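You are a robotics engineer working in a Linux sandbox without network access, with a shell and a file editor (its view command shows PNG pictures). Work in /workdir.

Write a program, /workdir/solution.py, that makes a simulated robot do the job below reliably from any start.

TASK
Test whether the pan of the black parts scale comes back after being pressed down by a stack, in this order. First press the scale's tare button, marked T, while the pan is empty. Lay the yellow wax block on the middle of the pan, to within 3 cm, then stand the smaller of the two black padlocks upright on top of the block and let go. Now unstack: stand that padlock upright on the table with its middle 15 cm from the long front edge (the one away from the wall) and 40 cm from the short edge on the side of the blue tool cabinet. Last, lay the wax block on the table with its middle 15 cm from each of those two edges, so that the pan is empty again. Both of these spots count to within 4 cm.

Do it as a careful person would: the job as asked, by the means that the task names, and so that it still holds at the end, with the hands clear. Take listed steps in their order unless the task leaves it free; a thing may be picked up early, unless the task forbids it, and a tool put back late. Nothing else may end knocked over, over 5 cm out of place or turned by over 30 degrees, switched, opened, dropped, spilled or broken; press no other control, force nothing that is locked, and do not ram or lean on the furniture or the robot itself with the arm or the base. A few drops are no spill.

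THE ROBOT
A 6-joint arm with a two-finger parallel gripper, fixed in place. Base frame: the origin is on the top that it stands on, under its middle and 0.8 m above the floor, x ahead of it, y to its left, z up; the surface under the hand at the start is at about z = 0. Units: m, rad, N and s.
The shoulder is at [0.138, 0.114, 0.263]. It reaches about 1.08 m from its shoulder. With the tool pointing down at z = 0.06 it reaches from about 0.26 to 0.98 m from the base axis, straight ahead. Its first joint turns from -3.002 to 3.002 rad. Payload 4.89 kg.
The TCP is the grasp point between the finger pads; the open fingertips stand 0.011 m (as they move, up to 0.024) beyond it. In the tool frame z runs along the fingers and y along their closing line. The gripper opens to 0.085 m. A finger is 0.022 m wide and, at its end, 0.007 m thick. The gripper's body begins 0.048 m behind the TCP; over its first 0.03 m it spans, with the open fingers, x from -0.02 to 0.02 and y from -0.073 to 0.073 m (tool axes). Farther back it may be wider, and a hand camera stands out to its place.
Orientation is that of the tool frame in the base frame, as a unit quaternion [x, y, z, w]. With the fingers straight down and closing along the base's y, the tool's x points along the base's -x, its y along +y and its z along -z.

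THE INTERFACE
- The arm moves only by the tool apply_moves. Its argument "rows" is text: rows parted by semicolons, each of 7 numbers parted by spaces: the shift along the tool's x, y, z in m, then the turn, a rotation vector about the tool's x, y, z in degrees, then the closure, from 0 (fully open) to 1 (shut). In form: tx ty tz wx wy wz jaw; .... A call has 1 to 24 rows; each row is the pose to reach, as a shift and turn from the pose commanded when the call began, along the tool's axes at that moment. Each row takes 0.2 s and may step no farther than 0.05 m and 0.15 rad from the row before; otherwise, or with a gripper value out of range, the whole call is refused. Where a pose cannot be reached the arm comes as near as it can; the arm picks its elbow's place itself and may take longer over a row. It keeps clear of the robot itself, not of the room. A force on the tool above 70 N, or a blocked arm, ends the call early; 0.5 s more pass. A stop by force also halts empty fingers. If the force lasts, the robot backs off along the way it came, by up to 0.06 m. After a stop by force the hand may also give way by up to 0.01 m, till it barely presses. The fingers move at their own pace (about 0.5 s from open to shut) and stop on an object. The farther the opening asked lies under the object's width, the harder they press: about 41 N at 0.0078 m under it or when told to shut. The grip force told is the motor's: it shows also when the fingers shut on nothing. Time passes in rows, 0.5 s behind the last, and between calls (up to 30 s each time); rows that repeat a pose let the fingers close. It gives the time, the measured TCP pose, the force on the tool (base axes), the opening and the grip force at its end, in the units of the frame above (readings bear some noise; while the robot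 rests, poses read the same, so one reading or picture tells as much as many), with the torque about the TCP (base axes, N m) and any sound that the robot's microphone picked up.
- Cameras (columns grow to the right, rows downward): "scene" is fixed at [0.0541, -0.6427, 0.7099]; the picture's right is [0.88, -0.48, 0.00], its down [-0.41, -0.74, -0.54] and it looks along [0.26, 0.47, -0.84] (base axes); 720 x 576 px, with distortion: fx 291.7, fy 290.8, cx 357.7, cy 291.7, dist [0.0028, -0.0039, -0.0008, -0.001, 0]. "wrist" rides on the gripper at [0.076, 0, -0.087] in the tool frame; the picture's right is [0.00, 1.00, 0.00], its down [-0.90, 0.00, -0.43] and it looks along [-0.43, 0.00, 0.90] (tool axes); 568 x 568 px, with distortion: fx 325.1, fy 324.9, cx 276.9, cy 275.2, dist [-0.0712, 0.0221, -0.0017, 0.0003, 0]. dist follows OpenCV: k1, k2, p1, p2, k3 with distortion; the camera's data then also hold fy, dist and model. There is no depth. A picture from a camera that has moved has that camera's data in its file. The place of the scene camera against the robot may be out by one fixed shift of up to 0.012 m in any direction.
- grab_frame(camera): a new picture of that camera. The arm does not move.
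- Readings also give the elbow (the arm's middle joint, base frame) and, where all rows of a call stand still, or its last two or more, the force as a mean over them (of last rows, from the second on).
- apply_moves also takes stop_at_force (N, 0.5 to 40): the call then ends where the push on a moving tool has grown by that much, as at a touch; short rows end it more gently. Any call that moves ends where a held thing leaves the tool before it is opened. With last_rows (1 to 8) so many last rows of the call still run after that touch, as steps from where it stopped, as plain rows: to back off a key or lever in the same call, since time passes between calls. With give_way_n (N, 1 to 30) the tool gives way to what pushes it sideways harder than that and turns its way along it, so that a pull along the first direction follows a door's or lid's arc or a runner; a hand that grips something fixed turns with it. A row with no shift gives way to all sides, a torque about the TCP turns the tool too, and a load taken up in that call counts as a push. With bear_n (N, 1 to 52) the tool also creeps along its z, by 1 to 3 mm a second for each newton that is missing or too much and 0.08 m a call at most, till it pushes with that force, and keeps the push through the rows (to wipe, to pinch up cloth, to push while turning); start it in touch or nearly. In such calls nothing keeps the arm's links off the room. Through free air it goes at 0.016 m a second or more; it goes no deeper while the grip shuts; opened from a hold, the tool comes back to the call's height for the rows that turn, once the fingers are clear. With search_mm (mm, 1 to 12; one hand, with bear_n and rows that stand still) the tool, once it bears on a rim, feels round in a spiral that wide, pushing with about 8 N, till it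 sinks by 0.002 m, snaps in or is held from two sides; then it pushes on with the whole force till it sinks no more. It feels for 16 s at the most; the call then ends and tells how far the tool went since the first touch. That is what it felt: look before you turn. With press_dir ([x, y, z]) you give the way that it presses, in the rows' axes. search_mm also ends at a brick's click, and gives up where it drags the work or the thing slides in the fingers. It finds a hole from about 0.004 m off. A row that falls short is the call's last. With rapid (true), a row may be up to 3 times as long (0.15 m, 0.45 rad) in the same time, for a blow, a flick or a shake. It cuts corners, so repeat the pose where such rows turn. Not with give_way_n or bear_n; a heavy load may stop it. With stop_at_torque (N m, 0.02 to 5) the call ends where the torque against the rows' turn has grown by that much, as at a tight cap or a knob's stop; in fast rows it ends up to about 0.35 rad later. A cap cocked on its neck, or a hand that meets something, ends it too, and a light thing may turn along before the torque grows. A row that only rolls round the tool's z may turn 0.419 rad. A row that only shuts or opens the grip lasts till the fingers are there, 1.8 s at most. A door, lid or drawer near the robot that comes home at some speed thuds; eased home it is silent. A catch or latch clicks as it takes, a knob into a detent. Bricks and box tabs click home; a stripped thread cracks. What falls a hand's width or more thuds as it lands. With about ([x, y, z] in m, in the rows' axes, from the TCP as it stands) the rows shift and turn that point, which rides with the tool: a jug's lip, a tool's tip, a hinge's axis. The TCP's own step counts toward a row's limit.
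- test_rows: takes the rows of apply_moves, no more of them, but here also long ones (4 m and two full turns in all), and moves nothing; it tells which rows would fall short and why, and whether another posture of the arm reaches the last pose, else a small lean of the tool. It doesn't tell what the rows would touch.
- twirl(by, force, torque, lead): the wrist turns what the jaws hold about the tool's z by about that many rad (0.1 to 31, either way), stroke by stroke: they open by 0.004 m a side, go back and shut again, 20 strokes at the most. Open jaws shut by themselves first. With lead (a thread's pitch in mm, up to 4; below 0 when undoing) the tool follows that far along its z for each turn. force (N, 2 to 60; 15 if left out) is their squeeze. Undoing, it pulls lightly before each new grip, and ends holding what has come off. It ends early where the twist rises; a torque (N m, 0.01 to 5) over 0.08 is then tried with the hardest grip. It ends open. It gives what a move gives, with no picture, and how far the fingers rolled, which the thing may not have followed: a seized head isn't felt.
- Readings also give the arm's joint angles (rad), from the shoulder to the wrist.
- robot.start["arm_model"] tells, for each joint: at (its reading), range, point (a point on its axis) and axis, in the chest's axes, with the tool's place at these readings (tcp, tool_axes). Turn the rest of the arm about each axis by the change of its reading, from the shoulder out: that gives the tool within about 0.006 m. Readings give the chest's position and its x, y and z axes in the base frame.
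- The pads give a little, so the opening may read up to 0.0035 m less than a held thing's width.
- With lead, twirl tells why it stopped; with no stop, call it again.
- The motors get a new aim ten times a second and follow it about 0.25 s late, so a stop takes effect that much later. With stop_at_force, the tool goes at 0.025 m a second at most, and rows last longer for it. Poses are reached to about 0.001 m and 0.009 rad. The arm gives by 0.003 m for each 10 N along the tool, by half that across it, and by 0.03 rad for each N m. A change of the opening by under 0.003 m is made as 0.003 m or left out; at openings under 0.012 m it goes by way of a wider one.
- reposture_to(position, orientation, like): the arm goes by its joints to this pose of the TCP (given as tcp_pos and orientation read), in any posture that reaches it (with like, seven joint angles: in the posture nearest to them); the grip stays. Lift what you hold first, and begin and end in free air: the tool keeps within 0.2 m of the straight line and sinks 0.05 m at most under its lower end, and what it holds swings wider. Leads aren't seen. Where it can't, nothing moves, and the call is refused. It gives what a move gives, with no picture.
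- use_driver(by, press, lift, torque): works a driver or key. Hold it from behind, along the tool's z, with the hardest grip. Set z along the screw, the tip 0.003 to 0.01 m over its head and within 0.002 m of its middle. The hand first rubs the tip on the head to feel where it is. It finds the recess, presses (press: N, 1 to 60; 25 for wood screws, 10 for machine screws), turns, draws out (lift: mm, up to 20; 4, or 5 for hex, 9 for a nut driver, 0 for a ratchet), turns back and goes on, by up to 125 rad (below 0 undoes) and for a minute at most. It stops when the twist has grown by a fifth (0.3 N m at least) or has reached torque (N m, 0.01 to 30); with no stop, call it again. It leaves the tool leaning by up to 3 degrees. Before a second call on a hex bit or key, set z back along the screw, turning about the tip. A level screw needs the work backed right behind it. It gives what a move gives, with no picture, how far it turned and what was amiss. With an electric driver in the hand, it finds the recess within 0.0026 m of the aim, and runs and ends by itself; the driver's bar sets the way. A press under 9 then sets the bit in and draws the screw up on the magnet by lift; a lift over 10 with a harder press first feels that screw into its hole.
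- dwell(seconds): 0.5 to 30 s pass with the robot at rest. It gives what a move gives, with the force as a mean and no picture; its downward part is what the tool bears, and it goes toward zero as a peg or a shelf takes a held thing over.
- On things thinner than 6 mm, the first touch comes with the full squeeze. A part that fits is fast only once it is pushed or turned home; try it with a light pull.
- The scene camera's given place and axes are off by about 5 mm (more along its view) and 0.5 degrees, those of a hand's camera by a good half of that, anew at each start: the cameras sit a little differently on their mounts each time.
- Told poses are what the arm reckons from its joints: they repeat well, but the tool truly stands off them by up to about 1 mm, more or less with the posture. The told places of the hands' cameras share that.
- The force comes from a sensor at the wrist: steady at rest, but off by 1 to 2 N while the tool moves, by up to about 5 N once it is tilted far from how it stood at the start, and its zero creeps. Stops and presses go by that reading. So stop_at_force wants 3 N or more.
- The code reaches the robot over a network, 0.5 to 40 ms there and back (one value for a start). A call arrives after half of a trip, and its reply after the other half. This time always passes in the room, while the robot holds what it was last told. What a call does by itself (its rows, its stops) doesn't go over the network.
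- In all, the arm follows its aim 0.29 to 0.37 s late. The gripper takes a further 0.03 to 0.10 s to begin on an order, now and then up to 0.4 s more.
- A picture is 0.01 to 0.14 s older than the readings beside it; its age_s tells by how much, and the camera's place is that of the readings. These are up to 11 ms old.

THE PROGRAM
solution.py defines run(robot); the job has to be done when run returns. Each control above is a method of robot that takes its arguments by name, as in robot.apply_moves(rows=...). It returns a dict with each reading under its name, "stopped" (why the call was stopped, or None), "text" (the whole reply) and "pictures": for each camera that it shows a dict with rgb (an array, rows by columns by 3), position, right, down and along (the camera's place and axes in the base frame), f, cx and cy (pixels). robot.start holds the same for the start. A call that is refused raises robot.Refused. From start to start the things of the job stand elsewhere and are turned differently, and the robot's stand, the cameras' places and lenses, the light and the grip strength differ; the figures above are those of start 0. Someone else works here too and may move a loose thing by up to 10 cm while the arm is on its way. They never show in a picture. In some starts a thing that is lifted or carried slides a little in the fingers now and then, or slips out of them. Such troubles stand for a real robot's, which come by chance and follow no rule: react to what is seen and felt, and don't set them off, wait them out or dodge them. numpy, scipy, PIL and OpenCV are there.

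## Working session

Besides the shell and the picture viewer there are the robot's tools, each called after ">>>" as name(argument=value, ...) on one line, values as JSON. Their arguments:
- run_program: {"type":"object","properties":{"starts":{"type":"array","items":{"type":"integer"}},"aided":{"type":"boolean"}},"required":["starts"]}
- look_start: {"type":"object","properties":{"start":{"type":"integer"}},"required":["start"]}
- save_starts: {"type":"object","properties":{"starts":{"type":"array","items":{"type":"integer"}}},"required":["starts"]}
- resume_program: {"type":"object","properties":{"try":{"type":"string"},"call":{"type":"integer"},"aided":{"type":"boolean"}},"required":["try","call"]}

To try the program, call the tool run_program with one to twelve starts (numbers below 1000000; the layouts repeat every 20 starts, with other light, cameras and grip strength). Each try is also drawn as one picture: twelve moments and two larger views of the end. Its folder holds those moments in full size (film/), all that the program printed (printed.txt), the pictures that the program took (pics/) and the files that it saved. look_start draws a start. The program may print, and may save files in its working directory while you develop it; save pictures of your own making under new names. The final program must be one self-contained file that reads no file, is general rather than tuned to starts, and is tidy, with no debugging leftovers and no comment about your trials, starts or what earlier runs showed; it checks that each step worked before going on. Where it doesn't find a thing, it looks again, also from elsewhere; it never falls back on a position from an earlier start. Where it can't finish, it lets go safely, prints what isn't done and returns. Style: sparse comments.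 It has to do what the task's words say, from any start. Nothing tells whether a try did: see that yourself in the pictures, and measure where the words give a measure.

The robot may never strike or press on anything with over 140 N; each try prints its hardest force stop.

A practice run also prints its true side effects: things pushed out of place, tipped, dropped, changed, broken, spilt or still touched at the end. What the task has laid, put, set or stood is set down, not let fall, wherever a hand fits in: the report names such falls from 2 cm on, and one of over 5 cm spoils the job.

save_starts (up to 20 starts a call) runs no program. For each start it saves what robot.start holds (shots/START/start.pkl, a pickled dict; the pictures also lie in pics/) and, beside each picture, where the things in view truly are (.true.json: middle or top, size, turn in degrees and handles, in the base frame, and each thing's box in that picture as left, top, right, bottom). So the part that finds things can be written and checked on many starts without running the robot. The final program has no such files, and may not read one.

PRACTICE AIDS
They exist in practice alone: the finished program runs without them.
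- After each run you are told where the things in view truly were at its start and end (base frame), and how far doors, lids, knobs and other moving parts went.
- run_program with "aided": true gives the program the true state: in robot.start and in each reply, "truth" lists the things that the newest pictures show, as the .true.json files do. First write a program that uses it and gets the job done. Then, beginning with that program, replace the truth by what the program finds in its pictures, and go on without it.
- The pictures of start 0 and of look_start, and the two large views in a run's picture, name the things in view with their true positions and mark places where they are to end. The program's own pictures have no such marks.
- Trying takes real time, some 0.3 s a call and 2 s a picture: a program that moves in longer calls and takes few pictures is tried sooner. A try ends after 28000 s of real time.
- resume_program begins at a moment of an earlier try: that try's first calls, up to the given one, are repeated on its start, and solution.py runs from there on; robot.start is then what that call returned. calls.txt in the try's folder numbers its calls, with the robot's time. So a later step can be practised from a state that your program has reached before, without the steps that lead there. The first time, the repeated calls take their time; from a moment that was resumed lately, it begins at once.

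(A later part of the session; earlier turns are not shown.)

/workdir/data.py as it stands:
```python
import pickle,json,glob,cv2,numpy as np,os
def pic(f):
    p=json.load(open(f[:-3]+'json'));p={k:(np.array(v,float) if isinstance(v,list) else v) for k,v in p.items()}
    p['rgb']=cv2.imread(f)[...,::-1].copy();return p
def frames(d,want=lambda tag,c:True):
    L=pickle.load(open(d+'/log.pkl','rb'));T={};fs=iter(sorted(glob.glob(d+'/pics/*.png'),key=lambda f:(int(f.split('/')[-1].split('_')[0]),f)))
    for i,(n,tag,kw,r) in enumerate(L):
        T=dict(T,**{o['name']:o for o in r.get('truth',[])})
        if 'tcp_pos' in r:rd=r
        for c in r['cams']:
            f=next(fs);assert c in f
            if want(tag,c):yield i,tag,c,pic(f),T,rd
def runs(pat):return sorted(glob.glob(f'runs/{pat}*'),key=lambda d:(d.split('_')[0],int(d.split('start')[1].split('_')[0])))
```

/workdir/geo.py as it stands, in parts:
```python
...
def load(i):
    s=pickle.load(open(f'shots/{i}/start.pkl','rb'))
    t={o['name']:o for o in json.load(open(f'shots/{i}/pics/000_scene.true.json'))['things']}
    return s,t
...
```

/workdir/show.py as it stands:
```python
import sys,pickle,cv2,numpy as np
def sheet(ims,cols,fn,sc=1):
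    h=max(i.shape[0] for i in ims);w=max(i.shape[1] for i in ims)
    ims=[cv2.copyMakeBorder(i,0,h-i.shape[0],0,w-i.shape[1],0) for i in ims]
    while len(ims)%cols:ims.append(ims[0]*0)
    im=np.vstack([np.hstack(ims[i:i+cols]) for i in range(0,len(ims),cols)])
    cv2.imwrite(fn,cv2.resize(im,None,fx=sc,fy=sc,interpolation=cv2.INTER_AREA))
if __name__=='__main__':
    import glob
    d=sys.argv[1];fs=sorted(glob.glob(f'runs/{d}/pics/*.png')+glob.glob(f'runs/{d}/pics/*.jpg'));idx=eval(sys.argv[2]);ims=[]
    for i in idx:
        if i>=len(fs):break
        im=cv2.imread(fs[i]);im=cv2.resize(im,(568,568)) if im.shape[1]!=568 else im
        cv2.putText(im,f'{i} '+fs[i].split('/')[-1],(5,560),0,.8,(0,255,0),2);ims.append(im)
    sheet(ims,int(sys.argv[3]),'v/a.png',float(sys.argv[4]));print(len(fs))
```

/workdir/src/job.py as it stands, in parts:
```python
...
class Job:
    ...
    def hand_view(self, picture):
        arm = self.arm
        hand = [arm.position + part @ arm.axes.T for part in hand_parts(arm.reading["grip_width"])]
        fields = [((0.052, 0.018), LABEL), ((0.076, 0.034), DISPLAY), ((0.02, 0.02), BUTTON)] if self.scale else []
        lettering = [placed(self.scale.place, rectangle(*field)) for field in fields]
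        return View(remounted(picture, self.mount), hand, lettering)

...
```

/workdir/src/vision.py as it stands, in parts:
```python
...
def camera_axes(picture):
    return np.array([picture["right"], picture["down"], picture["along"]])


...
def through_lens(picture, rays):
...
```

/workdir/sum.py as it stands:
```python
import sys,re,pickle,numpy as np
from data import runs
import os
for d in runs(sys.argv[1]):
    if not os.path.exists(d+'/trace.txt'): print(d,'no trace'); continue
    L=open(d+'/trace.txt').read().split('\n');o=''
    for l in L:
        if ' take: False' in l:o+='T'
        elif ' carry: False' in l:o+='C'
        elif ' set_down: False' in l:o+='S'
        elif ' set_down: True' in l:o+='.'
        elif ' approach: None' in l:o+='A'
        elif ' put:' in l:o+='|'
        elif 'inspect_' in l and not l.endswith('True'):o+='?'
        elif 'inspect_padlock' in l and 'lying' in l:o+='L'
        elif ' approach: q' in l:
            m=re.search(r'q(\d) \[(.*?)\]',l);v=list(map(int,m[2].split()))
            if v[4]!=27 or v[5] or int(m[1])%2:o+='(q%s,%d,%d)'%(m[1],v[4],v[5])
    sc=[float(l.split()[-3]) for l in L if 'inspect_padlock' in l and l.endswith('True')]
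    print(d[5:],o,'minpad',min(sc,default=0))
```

>>> run_program(starts=[61,69,75,78,80,82,87,96], aided=true)

```text
start 61: the program ran to its end; ended at 618 s after 341 calls; force stops 0; side effects: padlock tipped; padlock was dropped, not set down; picture: runs/012_start61/film.png
truly, at the start (base frame, m): wax block middle [0.753, -0.628, 0.014], turned 99.0 degrees; parts scale pan top [0.989, -0.369, 0.018], turned -45.0 degrees; small padlock middle [0.444, 0.045, 0.017], turned -170.0 degrees; wooden table top top [0.442, 0.018, 0.0], turned -45.0 degrees; big padlock shackle middle [0.634, -0.121, 0.052], slid to 0.0001 (shut 0.0, open 0.011); twenty-four millimetre spanner middle [0.467, -0.19, 0.005], turned 136.0 degrees; big padlock middle [0.635, -0.122, 0.019], turned -37.0 degrees; large lock nut middle [0.619, -0.307, 0.013], turned -45.0 degrees; small lock nut middle [0.679, -0.367, 0.012], turned -45.0 degrees; small padlock shackle middle [0.444, 0.045, 0.044], slid to 0.0001 (shut 0.0, open 0.008); washer middle [0.784, -0.243, 0.015], turned -45.0 degrees; bolt middle [0.818, -0.22, 0.023], turned -35.0 degrees; steel parts dish middle [0.806, -0.24, 0.021], turned -45.0 degrees; nut middle [0.813, -0.264, 0.018], turned -45.0 degrees; wing nut middle [0.739, -0.428, 0.018], turned -45.0 degrees
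truly, at the end (base frame, m): wax block middle [0.997, -0.363, 0.032], turned 123.0 degrees; parts scale pan top [0.989, -0.369, 0.018], turned -45.0 degrees; small padlock middle [0.931, -0.412, 0.026], turned 177.0 degrees; wooden table top top [0.442, 0.018, 0.0], turned -45.0 degrees; blue padlock key middle [0.163, 0.305, 0.009], turned -20.0 degrees; blue padlock middle [0.156, 0.286, 0.009], turned -20.0 degrees; blue padlock shackle middle [0.144, 0.255, 0.009], slid to 0.0001 (shut 0.0, open 0.009); green padlock shackle middle [0.201, 0.57, 0.075], slid to 0.0001 (shut 0.0, open 0.008); hasp middle [0.209, 0.577, 0.102], turned to 0.0 degrees (shut 0.0, open 175.0); green padlock middle [0.202, 0.57, 0.047], turned -45.0 degrees; big padlock key middle [0.312, 0.339, 0.001], turned 65.0 degrees; small padlock key middle [0.368, 0.324, 0.001], turned 25.0 degrees; wooden box lid middle [0.265, 0.633, 0.132], turned to -0.0 degrees (shut 0.0, open 105.0); vice jaw middle [-0.142, 0.524, 0.07], slid to -0.0 (shut 0.0, open 0.08); wooden box middle [0.255, 0.623, 0.063], turned -45.0 degrees; safety goggles middle [0.404, 0.447, 0.02], turned -30.0 degrees
truly, parts that move: big padlock shackle slides from 0 (shut) to 11 (open) mm: 0.1 at the start, 0.1 to 0.1 on the way, 0.1 at the end; small padlock shackle slides from 0 (shut) to 8 (open) mm: 0.1 at the start, 0.1 to 0.1 on the way, 0.1 at the end; blue padlock shackle slides from 0 (shut) to 9 (open) mm: 0.1 at the start, 0.1 to 0.1 on the way, 0.1 at the end; hasp turns from 0 (shut) to 175 (open) degrees: 0 at the start, 0 to 0 on the way, 0 at the end; green padlock shackle slides from 0 (shut) to 8 (open) mm: 0.1 at the start, 0.1 to 0.1 on the way, 0.1 at the end; parts scale tare button slides from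 0 (shut) to 2 (open) mm: -0 at the start, -0 to -0 on the way, -0 at the end; bench lamp switch slides from 0 (shut) to 2 (open) mm: -0 at the start, -0 to -0 on the way, -0 at the end; small padlock cylinder turns from 0 (shut) to 75 (open) degrees: -0 at the start, -0 to -0 on the way, -0 at the end
Not done: stack the block and the padlock on the pan; unstack them onto their spots. Reason: the arm has no way to where it is needed.

start 69: the program ran to its end; ended at 221 s after 126 calls; force stops 0; side effects: none; picture: runs/012_start69/film.png
truly, at the start (base frame, m): parts scale tare button middle [0.883, -0.41, 0.019], slid to -0.0 (shut 0.0, open 0.002); wax block middle [0.654, -0.483, 0.014], turned -62.0 degrees; parts scale pan top [0.918, -0.298, 0.018], turned -45.0 degrees; small padlock middle [0.373, 0.116, 0.017], turned -170.0 degrees; wooden table top top [0.371, 0.089, 0.0], turned -45.0 degrees; small lock nut middle [0.608, -0.297, 0.012], turned -45.0 degrees; wing nut middle [0.668, -0.357, 0.018], turned -45.0 degrees; large lock nut middle [0.548, -0.237, 0.013], turned -45.0 degrees
truly, at the end (base frame, m): wax block middle [0.617, -0.56, 0.014], turned -69.0 degrees; small padlock middle [0.441, -0.382, 0.017], turned -90.0 degrees; wooden table top top [0.371, 0.089, 0.0], turned -45.0 degrees; wing nut middle [0.668, -0.357, 0.018], turned -45.0 degrees; small padlock shackle middle [0.441, -0.382, 0.044], slid to 0.0001 (shut 0.0, open 0.008); large lock nut middle [0.548, -0.237, 0.013], turned -45.0 degrees; nut middle [0.743, -0.193, 0.018], turned -45.0 degrees; parts scale middle [0.905, -0.311, 0.009], turned -45.0 degrees; washer middle [0.713, -0.172, 0.015], turned -45.0 degrees; steel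 parts dish middle [0.735, -0.169, 0.021], turned -45.0 degrees; bolt middle [0.747, -0.15, 0.023], turned -35.0 degrees
truly, parts that move: parts scale tare button slides from 0 (shut) to 2 (open) mm: -0 at the start, -0 to -0 on the way, -0 at the end; big padlock shackle slides from 0 (shut) to 11 (open) mm: 0.1 at the start, 0.1 to 0.1 on the way, 0.1 at the end; small padlock shackle slides from 0 (shut) to 8 (open) mm: 0.1 at the start, 0.1 to 0.1 on the way, 0.1 at the end; blue padlock shackle slides from 0 (shut) to 9 (open) mm: 0.1 at the start, 0.1 to 0.1 on the way, 0.1 at the end; bench lamp switch slides from 0 (shut) to 2 (open) mm: -0 at the start, -0 to -0 on the way, -0 at the end
Done.

start 75: the program ran to its end; ended at 585 s after 327 calls; force stops 0; side effects: none; picture: runs/012_start75/film.png
truly, at the start (base frame, m): parts scale tare button middle [0.919, -0.517, 0.019], slid to -0.0 (shut 0.0, open 0.002); wax block middle [0.492, -0.665, 0.014], turned -11.0 degrees; parts scale pan top [0.953, -0.404, 0.018], turned -45.0 degrees; small padlock middle [0.408, 0.01, 0.017], turned -170.0 degrees; wooden table top top [0.407, -0.018, 0.0], turned -45.0 degrees; small padlock shackle middle [0.409, 0.01, 0.044], slid to 0.0001 (shut 0.0, open 0.008); big padlock shackle middle [0.599, -0.156, 0.052], slid to 0.0001 (shut 0.0, open 0.011); nineteen millimetre spanner middle [0.489, 0.153, 0.004], turned -95.0 degrees; big padlock middle [0.599, -0.157, 0.019], turned -37.0 degrees; seventeen millimetre spanner middle [0.399, 0.126, 0.003], turned -64.0 degrees; bench lamp plug middle [0.911, 0.204, 0.1], turned -45.0 degrees; twenty-four millimetre spanner middle [0.432, -0.225, 0.005], turned 136.0 degrees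; bolt middle [0.782, -0.256, 0.023], turned -35.0 degrees
truly, at the end (base frame, m): parts scale tare button middle [0.919, -0.516, 0.019], slid to -0.0 (shut 0.0, open 0.002); wax block middle [0.652, -0.669, 0.014], turned -10.0 degrees; parts scale pan top [0.953, -0.404, 0.018], turned -45.0 degrees; small padlock middle [0.482, -0.493, 0.017], turned 165.0 degrees; wooden table top top [0.407, -0.018, 0.0], turned -45.0 degrees; small padlock shackle middle [0.482, -0.494, 0.044], slid to 0.0001 (shut 0.0, open 0.008); wing nut middle [0.704, -0.463, 0.018], turned -45.0 degrees; small lock nut middle [0.644, -0.403, 0.012], turned -45.0 degrees; parts scale middle [0.941, -0.417, 0.009], turned -45.0 degrees; steel parts dish middle [0.771, -0.275, 0.021], turned -45.0 degrees
truly, parts that move: parts scale tare button slides from 0 (shut) to 2 (open) mm: -0 at the start, -0 to 1.6 on the way, -0 at the end; small padlock shackle slides from 0 (shut) to 8 (open) mm: 0.1 at the start, 0.1 to 0.1 on the way, 0.1 at the end; big padlock shackle slides from 0 (shut) to 11 (open) mm: 0.1 at the start, 0.1 to 0.1 on the way, 0.1 at the end; blue padlock shackle slides from 0 (shut) to 9 (open) mm: 0.1 at the start, 0.1 to 0.1 on the way, 0.1 at the end; bench lamp switch slides from 0 (shut) to 2 (open) mm: -0 at the start, -0 to -0 on the way, -0 at the end; small padlock cylinder turns from 0 (shut) to 75 (open) degrees: -0 at the start, -0 to -0 on the way, -0 at the end
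Done.

start 78: the program ran to its end; ended at 1267 s after 621 calls; force stops 0; side effects: none; picture: runs/012_start78/film.png
truly, at the start (base frame, m): parts scale tare button middle [0.883, -0.41, 0.019], slid to -0.0 (shut 0.0, open 0.002); wax block middle [0.465, -0.46, 0.014], turned -72.0 degrees; parts scale pan top [0.918, -0.298, 0.018], turned -45.0 degrees; small padlock middle [0.373, 0.116, 0.017], turned -170.0 degrees; wooden table top top [0.371, 0.089, 0.0], turned -45.0 degrees; big padlock shackle middle [0.563, -0.05, 0.052], slid to 0.0001 (shut 0.0, open 0.011); large lock nut middle [0.548, -0.237, 0.013], turned -45.0 degrees; big padlock middle [0.564, -0.051, 0.019], turned -37.0 degrees; twenty-four millimetre spanner middle [0.397, -0.119, 0.005], turned 136.0 degrees; small lock nut middle [0.608, -0.297, 0.012], turned -45.0 degrees; washer middle [0.713, -0.172, 0.015], turned -45.0 degrees; bolt middle [0.747, -0.15, 0.023], turned -35.0 degrees; steel parts dish middle [0.735, -0.169, 0.021], turned -45.0 degrees; nut middle [0.743, -0.193, 0.018], turned -45.0 degrees; wing nut middle [0.668, -0.357, 0.018], turned -45.0 degrees; small padlock shackle middle [0.374, 0.116, 0.044], slid to 0.0001 (shut 0.0, open 0.008)
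truly, at the end (base frame, m): wax block middle [0.614, -0.558, 0.014], turned -90.0 degrees; small padlock middle [0.438, -0.382, 0.017], turned -115.0 degrees; wooden table top top [0.371, 0.089, 0.0], turned -45.0 degrees; small padlock shackle middle [0.439, -0.381, 0.044], slid to 0.0001 (shut 0.0, open 0.008); parts scale middle [0.905, -0.311, 0.009], turned -45.0 degrees; steel parts dish middle [0.735, -0.169, 0.021], turned -45.0 degrees; bolt middle [0.747, -0.15, 0.023], turned -35.0 degrees
truly, parts that move: parts scale tare button slides from 0 (shut) to 2 (open) mm: -0 at the start, -0 to 1 on the way, -0 at the end; big padlock shackle slides from 0 (shut) to 11 (open) mm: 0.1 at the start, 0.1 to 0.1 on the way, 0.1 at the end; small padlock shackle slides from 0 (shut) to 8 (open) mm: 0.1 at the start, 0.1 to 0.1 on the way, 0.1 at the end; blue padlock shackle slides from 0 (shut) to 9 (open) mm: 0.1 at the start, 0.1 to 0.1 on the way, 0.1 at the end; bench lamp switch slides from 0 (shut) to 2 (open) mm: -0 at the start, -0 to -0 on the way, -0 at the end; hasp turns from 0 (shut) to 175 (open) degrees: 0 at the start, 0 to 0 on the way, 0 at the end; green padlock shackle slides from 0 (shut) to 8 (open) mm: 0.1 at the start, 0.1 to 0.1 on the way, 0.1 at the end; vice jaw slides from 0 (shut) to 80 (open) mm: -0 at the start, -0 to -0 on the way, -0 at the end
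Done.

start 80: the program ran to its end; ended at 670 s after 370 calls; force stops 0; side effects: none; picture: runs/012_start80/film.png
truly, at the start (base frame, m): parts scale tare button middle [0.883, -0.411, 0.019], slid to -0.0 (shut 0.0, open 0.002); wax block middle [0.429, -0.507, 0.014], turned 43.0 degrees; parts scale pan top [0.918, -0.298, 0.018], turned -45.0 degrees; small padlock middle [0.373, 0.116, 0.017], turned -170.0 degrees; wooden table top top [0.371, 0.088, 0.0], turned -45.0 degrees
truly, at the end (base frame, m): parts scale tare button middle [0.883, -0.411, 0.019], slid to -0.0 (shut 0.0, open 0.002); wax block middle [0.616, -0.561, 0.014], turned 40.0 degrees; parts scale pan top [0.918, -0.298, 0.018], turned -45.0 degrees; small padlock middle [0.44, -0.384, 0.017], turned 59.0 degrees; wooden table top top [0.371, 0.088, 0.0], turned -45.0 degrees; wing nut middle [0.668, -0.357, 0.018], turned -45.0 degrees; small lock nut middle [0.608, -0.297, 0.012], turned -45.0 degrees; large lock nut middle [0.548, -0.237, 0.013], turned -45.0 degrees; parts scale middle [0.905, -0.311, 0.009], turned -45.0 degrees; nut middle [0.742, -0.194, 0.018], turned -45.0 degrees
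truly, parts that move: parts scale tare button slides from 0 (shut) to 2 (open) mm: -0 at the start, -0 to 1.6 on the way, -0 at the end; big padlock shackle slides from 0 (shut) to 11 (open) mm: 0.1 at the start, 0.1 to 0.1 on the way, 0.1 at the end; small padlock shackle slides from 0 (shut) to 8 (open) mm: 0.1 at the start, 0.1 to 0.1 on the way, 0.1 at the end; blue padlock shackle slides from 0 (shut) to 9 (open) mm: 0.1 at the start, 0.1 to 0.1 on the way, 0.1 at the end; hasp turns from 0 (shut) to 175 (open) degrees: 0 at the start, 0 to 0 on the way, 0 at the end; bench lamp switch slides from 0 (shut) to 2 (open) mm: -0 at the start, -0 to -0 on the way, -0 at the end; small padlock cylinder turns from 0 (shut) to 75 (open) degrees: -0 at the start, -0 to -0 on the way, -0 at the end; green padlock shackle slides from 0 (shut) to 8 (open) mm: 0.1 at the start, 0.1 to 0.1 on the way, 0.1 at the end
Done.

start 82: the program ran to its end; ended at 382 s after 204 calls; force stops 0; side effects: none; picture: runs/012_start82/film.png
truly, at the start (base frame, m): parts scale tare button middle [0.883, -0.411, 0.019], slid to -0.0 (shut 0.0, open 0.002); wax block middle [0.393, -0.393, 0.014], turned 116.0 degrees; parts scale pan top [0.918, -0.298, 0.018], turned -45.0 degrees; small padlock middle [0.373, 0.116, 0.017], turned -170.0 degrees; wooden table top top [0.371, 0.088, 0.0], turned -45.0 degrees
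truly, at the end (base frame, m): parts scale tare button middle [0.883, -0.411, 0.019], slid to -0.0 (shut 0.0, open 0.002); wax block middle [0.615, -0.558, 0.014], turned 50.0 degrees; parts scale pan top [0.918, -0.298, 0.018], turned -45.0 degrees; small padlock middle [0.439, -0.382, 0.017], turned -90.0 degrees; wooden table top top [0.371, 0.088, 0.0], turned -45.0 degrees; wing nut middle [0.668, -0.357, 0.018], turned -45.0 degrees; small padlock shackle middle [0.44, -0.381, 0.044], slid to 0.0001 (shut 0.0, open 0.008); small lock nut middle [0.608, -0.297, 0.012], turned -45.0 degrees; large lock nut middle [0.548, -0.237, 0.013], turned -45.0 degrees; parts scale middle [0.905, -0.311, 0.009], turned -45.0 degrees; nut middle [0.742, -0.194, 0.018], turned -45.0 degrees; washer middle [0.713, -0.173, 0.015], turned -45.0 degrees
truly, parts that move: parts scale tare button slides from 0 (shut) to 2 (open) mm: -0 at the start, -0 to 0.9 on the way, -0 at the end; big padlock shackle slides from 0 (shut) to 11 (open) mm: 0.1 at the start, 0.1 to 0.1 on the way, 0.1 at the end; small padlock shackle slides from 0 (shut) to 8 (open) mm: 0.1 at the start, 0.1 to 0.1 on the way, 0.1 at the end; blue padlock shackle slides from 0 (shut) to 9 (open) mm: 0.1 at the start, 0.1 to 0.1 on the way, 0.1 at the end; hasp turns from 0 (shut) to 175 (open) degrees: 0 at the start, 0 to 0 on the way, 0 at the end; bench lamp switch slides from 0 (shut) to 2 (open) mm: -0 at the start, -0 to -0 on the way, -0 at the end; small padlock cylinder turns from 0 (shut) to 75 (open) degrees: -0 at the start, -0 to -0 on the way, -0 at the end
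Done.

start 87: the program ran to its end; ended at 270 s after 142 calls; force stops 0; side effects: none; picture: runs/012_start87/film.png
truly, at the start (base frame, m): parts scale tare button middle [0.954, -0.481, 0.019], slid to -0.0 (shut 0.0, open 0.002); wax block middle [0.632, -0.563, 0.014], turned -1.0 degrees; small padlock middle [0.444, 0.045, 0.017], turned -170.0 degrees; wooden table top top [0.442, 0.018, 0.0], turned -45.0 degrees; large lock nut middle [0.619, -0.307, 0.013], turned -45.0 degrees; small lock nut middle [0.679, -0.367, 0.012], turned -45.0 degrees; twenty-four millimetre spanner middle [0.467, -0.19, 0.005], turned 136.0 degrees; wing nut middle [0.739, -0.428, 0.018], turned -45.0 degrees; big padlock shackle middle [0.634, -0.121, 0.052], slid to 0.0001 (shut 0.0, open 0.011); big padlock middle [0.635, -0.122, 0.019], turned -37.0 degrees
truly, at the end (base frame, m): wax block middle [0.687, -0.63, 0.014], turned 5.0 degrees; small padlock middle [0.509, -0.454, 0.017], turned -70.0 degrees; wooden table top top [0.442, 0.018, 0.0], turned -45.0 degrees; small padlock shackle middle [0.509, -0.453, 0.044], slid to 0.0001 (shut 0.0, open 0.008); wing nut middle [0.739, -0.428, 0.018], turned -45.0 degrees; small lock nut middle [0.679, -0.367, 0.012], turned -45.0 degrees; large lock nut middle [0.619, -0.307, 0.013], turned -45.0 degrees; nut middle [0.813, -0.264, 0.018], turned -45.0 degrees; parts scale middle [0.976, -0.381, 0.009], turned -45.0 degrees; washer middle [0.784, -0.243, 0.015], turned -45.0 degrees; steel parts dish middle [0.806, -0.24, 0.021], turned -45.0 degrees
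truly, parts that move: parts scale tare button slides from 0 (shut) to 2 (open) mm: -0 at the start, -0 to 1.5 on the way, -0 at the end; big padlock shackle slides from 0 (shut) to 11 (open) mm: 0.1 at the start, 0.1 to 0.1 on the way, 0.1 at the end; small padlock shackle slides from 0 (shut) to 8 (open) mm: 0.1 at the start, 0.1 to 0.1 on the way, 0.1 at the end; blue padlock shackle slides from 0 (shut) to 9 (open) mm: 0.1 at the start, 0.1 to 0.1 on the way, 0.1 at the end; hasp turns from 0 (shut) to 175 (open) degrees: 0 at the start, 0 to 0 on the way, 0 at the end; bench lamp switch slides from 0 (shut) to 2 (open) mm: -0 at the start, -0 to -0 on the way, -0 at the end
Done.

start 96: the program ran to its end; ended at 295 s after 163 calls; force stops 0; side effects: none; picture: runs/012_start96/film.png
truly, at the start (base frame, m): wax block middle [0.571, -0.443, 0.014], turned -119.0 degrees; parts scale pan top [0.989, -0.369, 0.018], turned -45.0 degrees; small padlock middle [0.444, 0.045, 0.017], turned -170.0 degrees; wooden table top top [0.442, 0.018, 0.0], turned -45.0 degrees; big padlock shackle middle [0.634, -0.121, 0.052], slid to 0.0001 (shut 0.0, open 0.011); twenty-four millimetre spanner middle [0.467, -0.19, 0.005], turned 136.0 degrees; big padlock middle [0.635, -0.122, 0.019], turned -37.0 degrees; small padlock shackle middle [0.444, 0.045, 0.044], slid to 0.0001 (shut 0.0, open 0.008); large lock nut middle [0.619, -0.307, 0.013], turned -45.0 degrees; twenty-two millimetre spanner middle [0.266, 0.0, 0.004], turned -43.0 degrees; seventeen millimetre spanner middle [0.434, 0.162, 0.003], turned -64.0 degrees; nineteen millimetre spanner middle [0.525, 0.189, 0.004], turned -95.0 degrees; washer middle [0.784, -0.243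, 0.015], turned -45.0 degrees; small lock nut middle [0.679, -0.367, 0.012], turned -45.0 degrees; bolt middle [0.818, -0.22, 0.023], turned -35.0 degrees; steel parts dish middle [0.806, -0.24, 0.021], turned -45.0 degrees
truly, at the end (base frame, m): parts scale tare button middle [0.954, -0.481, 0.019], slid to -0.0 (shut 0.0, open 0.002); wax block middle [0.687, -0.629, 0.014], turned 156.0 degrees; parts scale pan top [0.989, -0.369, 0.018], turned -45.0 degrees; small padlock middle [0.511, -0.452, 0.017], turned -70.0 degrees; wooden table top top [0.442, 0.018, 0.0], turned -45.0 degrees; wing nut middle [0.739, -0.428, 0.018], turned -45.0 degrees; small lock nut middle [0.679, -0.367, 0.012], turned -45.0 degrees; parts scale middle [0.976, -0.381, 0.009], turned -45.0 degrees; steel parts dish middle [0.806, -0.24, 0.021], turned -45.0 degrees
truly, parts that move: big padlock shackle slides from 0 (shut) to 11 (open) mm: 0.1 at the start, 0.1 to 0.1 on the way, 0.1 at the end; small padlock shackle slides from 0 (shut) to 8 (open) mm: 0.1 at the start, 0.1 to 0.1 on the way, 0.1 at the end; blue padlock shackle slides from 0 (shut) to 9 (open) mm: 0.1 at the start, 0.1 to 0.1 on the way, 0.1 at the end; hasp turns from 0 (shut) to 175 (open) degrees: 0 at the start, 0 to 0 on the way, 0 at the end; green padlock shackle slides from 0 (shut) to 8 (open) mm: 0.1 at the start, 0.1 to 0.1 on the way, 0.1 at the end; parts scale tare button slides from 0 (shut) to 2 (open) mm: -0 at the start, -0 to -0 on the way, -0 at the end; bench lamp switch slides from 0 (shut) to 2 (open) mm: -0 at the start, -0 to -0 on the way, -0 at the end
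Done.
```

```bash
cd /workdir; sed -i "s|        if ' take: False' in l:o+='T'|        if l=='DROPPED':o+='!'\n        elif ' draw_out' in l:o+='D'\n        elif ' take: False' in l:o+='T'|" sum.py; python sum.py 012 | cut -c1-300; grep -h mount runs/012*/trace.txt | cut -c1-70
cat > dbt.py <<'EOF'
import sys,re,pickle,numpy as np
from data import runs
for d in runs(sys.argv[1]):
    L=pickle.load(open(d+'/log.pkl','rb'));T={};TT=[]
    for l in L: T=dict(T,**{o['name']:o for o in l[3].get('truth',[])});TT.append(T)
    prev=None
    for l in open(d+'/trace.txt'):
        l=l.strip()
        if ('inspect_padlock' in l or 'inspect_wax' in l):
            i=int(l.split()[0]);t=TT[i].get('small padlock' if 'padlock' in l else 'wax block')
            m=re.search(r'\[(.*?)\]',l);e=np.hypot(*(np.array(m[1].split()[:2],float)-np.array(t['centre'][:2])*1000)) if m else 999
            bad=not l.endswith('True') or e>6 or 4<t['tilt']<86
            if bad and (t['centre']!=prev or e<20 or l.endswith('True')): print(d[-3:],l[:90],'| true',t['centre'],t['yaw'],t['tilt'])
            if bad:prev=t['centre']
EOF
python dbt.py 012 | head -50
```

```text
012_start61 .|!CL.L(q2,52,0).!CL.L(q2,52,0).CLCL.L(q2,52,0).!C(q2,33,0)!CL(q0,27,3)D????? minpad 0.63
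012_start69 .|.|.|.||| minpad 1.05
012_start75 CC.|!C??????.L(q2,52,0).!CLSL(q2,52,0).C.|.|.||| minpad 0.87
012_start78 !C.|.|!C?L(q2,15,3)T?L(q2,0,3)D??????LA?L(q2,0,3)T???????(q2,0,3)D?L(q2,15,0)T?L(q2,0,3)D?????(q0,0,-3)T???????(q0,27,-3)DL(q2,15,0).L(q2,52,-3)..|(q2,15,4)!C.||| minpad 0.67
012_start80 !C.|!CL(q2,52,0).CC??????????!CL.L(q2,52,0)..|CL(q2,52,0)..|.||| minpad 0.78
012_start82 !C.|!CL(q0,27,3)DL.L(q2,52,0)..|.|.||| minpad 0.88
012_start87 .|(q2,27,-4).|.|!C(q0,27,4).||| minpad 1.03
012_start96 .|.|.|!C!C!C.||| minpad 1.11
mount [ 2.4  2.6 -1.8 -1.4  3.8  0.3] corner [ 686 -842    0] wax [ 75
mount [ 2.1 -0.3 10.8 -0.9 -6.7 -2.5] corner [ 617 -772    0] wax [ 65
mount [ 2.3 -2.7 -2.8  2.8  0.8 -2.8] corner [ 652 -881    0] wax [ 49
mount [-1.  -2.  -1.4  3.8  2.7 -3.1] corner [ 615 -770    0] wax [ 46
mount [-3.   2.1 -1.4  4.1 -0.3  3.7] corner [ 614 -773    0] wax [ 42
mount [ 1.9  2.7  1.7  2.1 -4.  -4.2] corner [ 616 -769    0] wax [ 39
mount [ 0.3  0.1 -2.7  0.1 -3.2 -6.9] corner [ 686 -843    0] wax [ 63
mount [-0.7  0.8 -1.8  1.5 -1.4 -4.5] corner [ 687 -843    0] wax [ 57
t61 297 p92 t553 inspect_padlock: None -> None | true [0.931, -0.412, 0.026] 177.0 90
t75 103 p34 t189 inspect_padlock: None -> None | true [0.842, -0.505, 0.013] -46.0 70
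t75 111 p38 t201 inspect_padlock: [ 842 -508    0   42] lying 0.79 -> False | true [0.842, -0.505, 0.013] -46.0 70
t75 212 p76 t377 inspect_padlock: [ 816 -481    0   50] lying 0.87 -> True | true [0.817, -0.479, 0.013] 139.0 70
t78 115 p40 t199 inspect_padlock: None -> None | true [0.881, -0.297, 0.033] -65.0 59
t78 123 p44 t211 inspect_padlock: [ 876 -279   46  340] lying 0.74 -> True | true [0.881, -0.297, 0.033] -65.0 59
t78 153 p56 t289 inspect_padlock: [ 876 -280   46  343] lying 0.76 -> True | true [0.881, -0.297, 0.033] -65.0 59
t78 227 p90 t435 inspect_padlock: [ 880 -272   46  321] lying 0.68 -> True | true [0.881, -0.297, 0.033] -65.0 59
t78 253 p102 t505 inspect_padlock: [ 876 -282   46  346] lying 0.67 -> True | true [0.881, -0.297, 0.033] -65.0 59
t78 361 p150 t742 inspect_padlock: [ 876 -285   46  354] lying 0.67 -> True | true [0.881, -0.297, 0.033] -65.0 59
t78 390 p161 t819 inspect_padlock: [ 876 -280   46  343] lying 0.77 -> True | true [0.881, -0.297, 0.033] -65.0 59
t78 406 p166 t862 inspect_padlock: [ 889 -299   18   48] lying 0.45 -> False | true [0.881, -0.297, 0.033] -65.0 59
t78 461 p191 t950 inspect_padlock: [ 894 -309   18   70] lying 0.46 -> False | true [0.881, -0.297, 0.033] -65.0 59
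t80 143 p47 t269 inspect_padlock: [ 598 -474    0  141] 0.61 -> False | true [0.597, -0.472, 0.019] -129.0 90
t80 151 p51 t281 inspect_padlock: [ 598 -474    0  142] 0.67 -> False | true [0.597, -0.472, 0.019] -129.0 90
t96 123 p42 t234 inspect_wax: [ 847 -466    0    9] 1.00 -> True | true [0.846, -0.465, 0.024] -172.0 11
t96 133 p44 t249 inspect_wax: [ 843 -479    0    3] 0.93 -> True | true [0.842, -0.476, 0.023] -177.0 19
```

```bash
cd /workdir; cat > crop.py <<'EOF'
import sys
from k1 import *
from data import frames
from show import sheet
ims=[]
for run,want in eval(sys.argv[1]):
  for k,(i,tag,c,p,T,rd) in enumerate(itertools.islice(frames('runs/'+run),max(want)+1)):
    if k in want:
        q=through_lens(p,(np.array(T['small padlock']['centre'])-p['position'])@camera_axes(p).T)
        im=cv2.resize(cv2.getRectSubPix(p['rgb'],(170,170),tuple(map(float,q)))[...,::-1],None,fx=1.4,fy=1.4);cv2.putText(im,f'{run[-2:]} {k}',(3,15),0,.5,(0,255,0),1);ims.append(im)
sheet(ims,6,'v/a.png')
EOF
python crop.py "[('012_start61',[90,91,92]),('012_start75',[32,33,34]),('012_start78',[42,43,44]),('012_start80',[45,46,47])]"; grep -v "plan:" runs/012_start61/trace.txt | cut -c1-150 | tail -n 24 | head -n 9; grep "inspect_padlock.*lying" runs/012_start{61,82}/trace.txt | grep " 18 " | cut -c6-110
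```

```text
DROPPED
268 p82 t503 carry: False w=0.0448 None
276 p85 t514 small_padlocks: [ 934 -433   18  327] lying 0.48 | [ 944 -422   18  292] lying 0.40 | [1010 -438   18   46] 0.26
282 p88 t522 small_padlocks: [ 948 -423   18  284] lying 0.63 | [ 959 -425   18  249] lying 0.57 | [ 959 -424   18  249] lying 0.57
282 p88 t522 inspect_padlock: [ 948 -423   18  284] lying 0.63 -> True
286 p89 t536 approach: q0 [ 946 -418   47  283   27    3] -> [ 592 -458   29  270   27    0]
291 p89 t547 draw_out: None
297 p92 t553 small_padlocks: [ 908 -442   18    9] lying 0.36 | [ 924 -409   18  225] lying 0.35 | [ 926 -416   18  282] lying 0.34
297 p92 t553 inspect_padlock: None -> None
012_start61/trace.txt:143 p49 t263 inspect_padlock: [ 935 -367   18  178] lying 0.88 -> True
012_start61/trace.txt:282 p88 t522 inspect_padlock: [ 948 -423   18  284] lying 0.63 -> True
012_start82/trace.txt: 94 p32 t174 inspect_padlock: [ 865 -353   18   -6] lying 0.88 -> True
012_start82/trace.txt:109 p36 t206 inspect_padlock: [ 857 -360   18  357] lying 0.97 -> True
```

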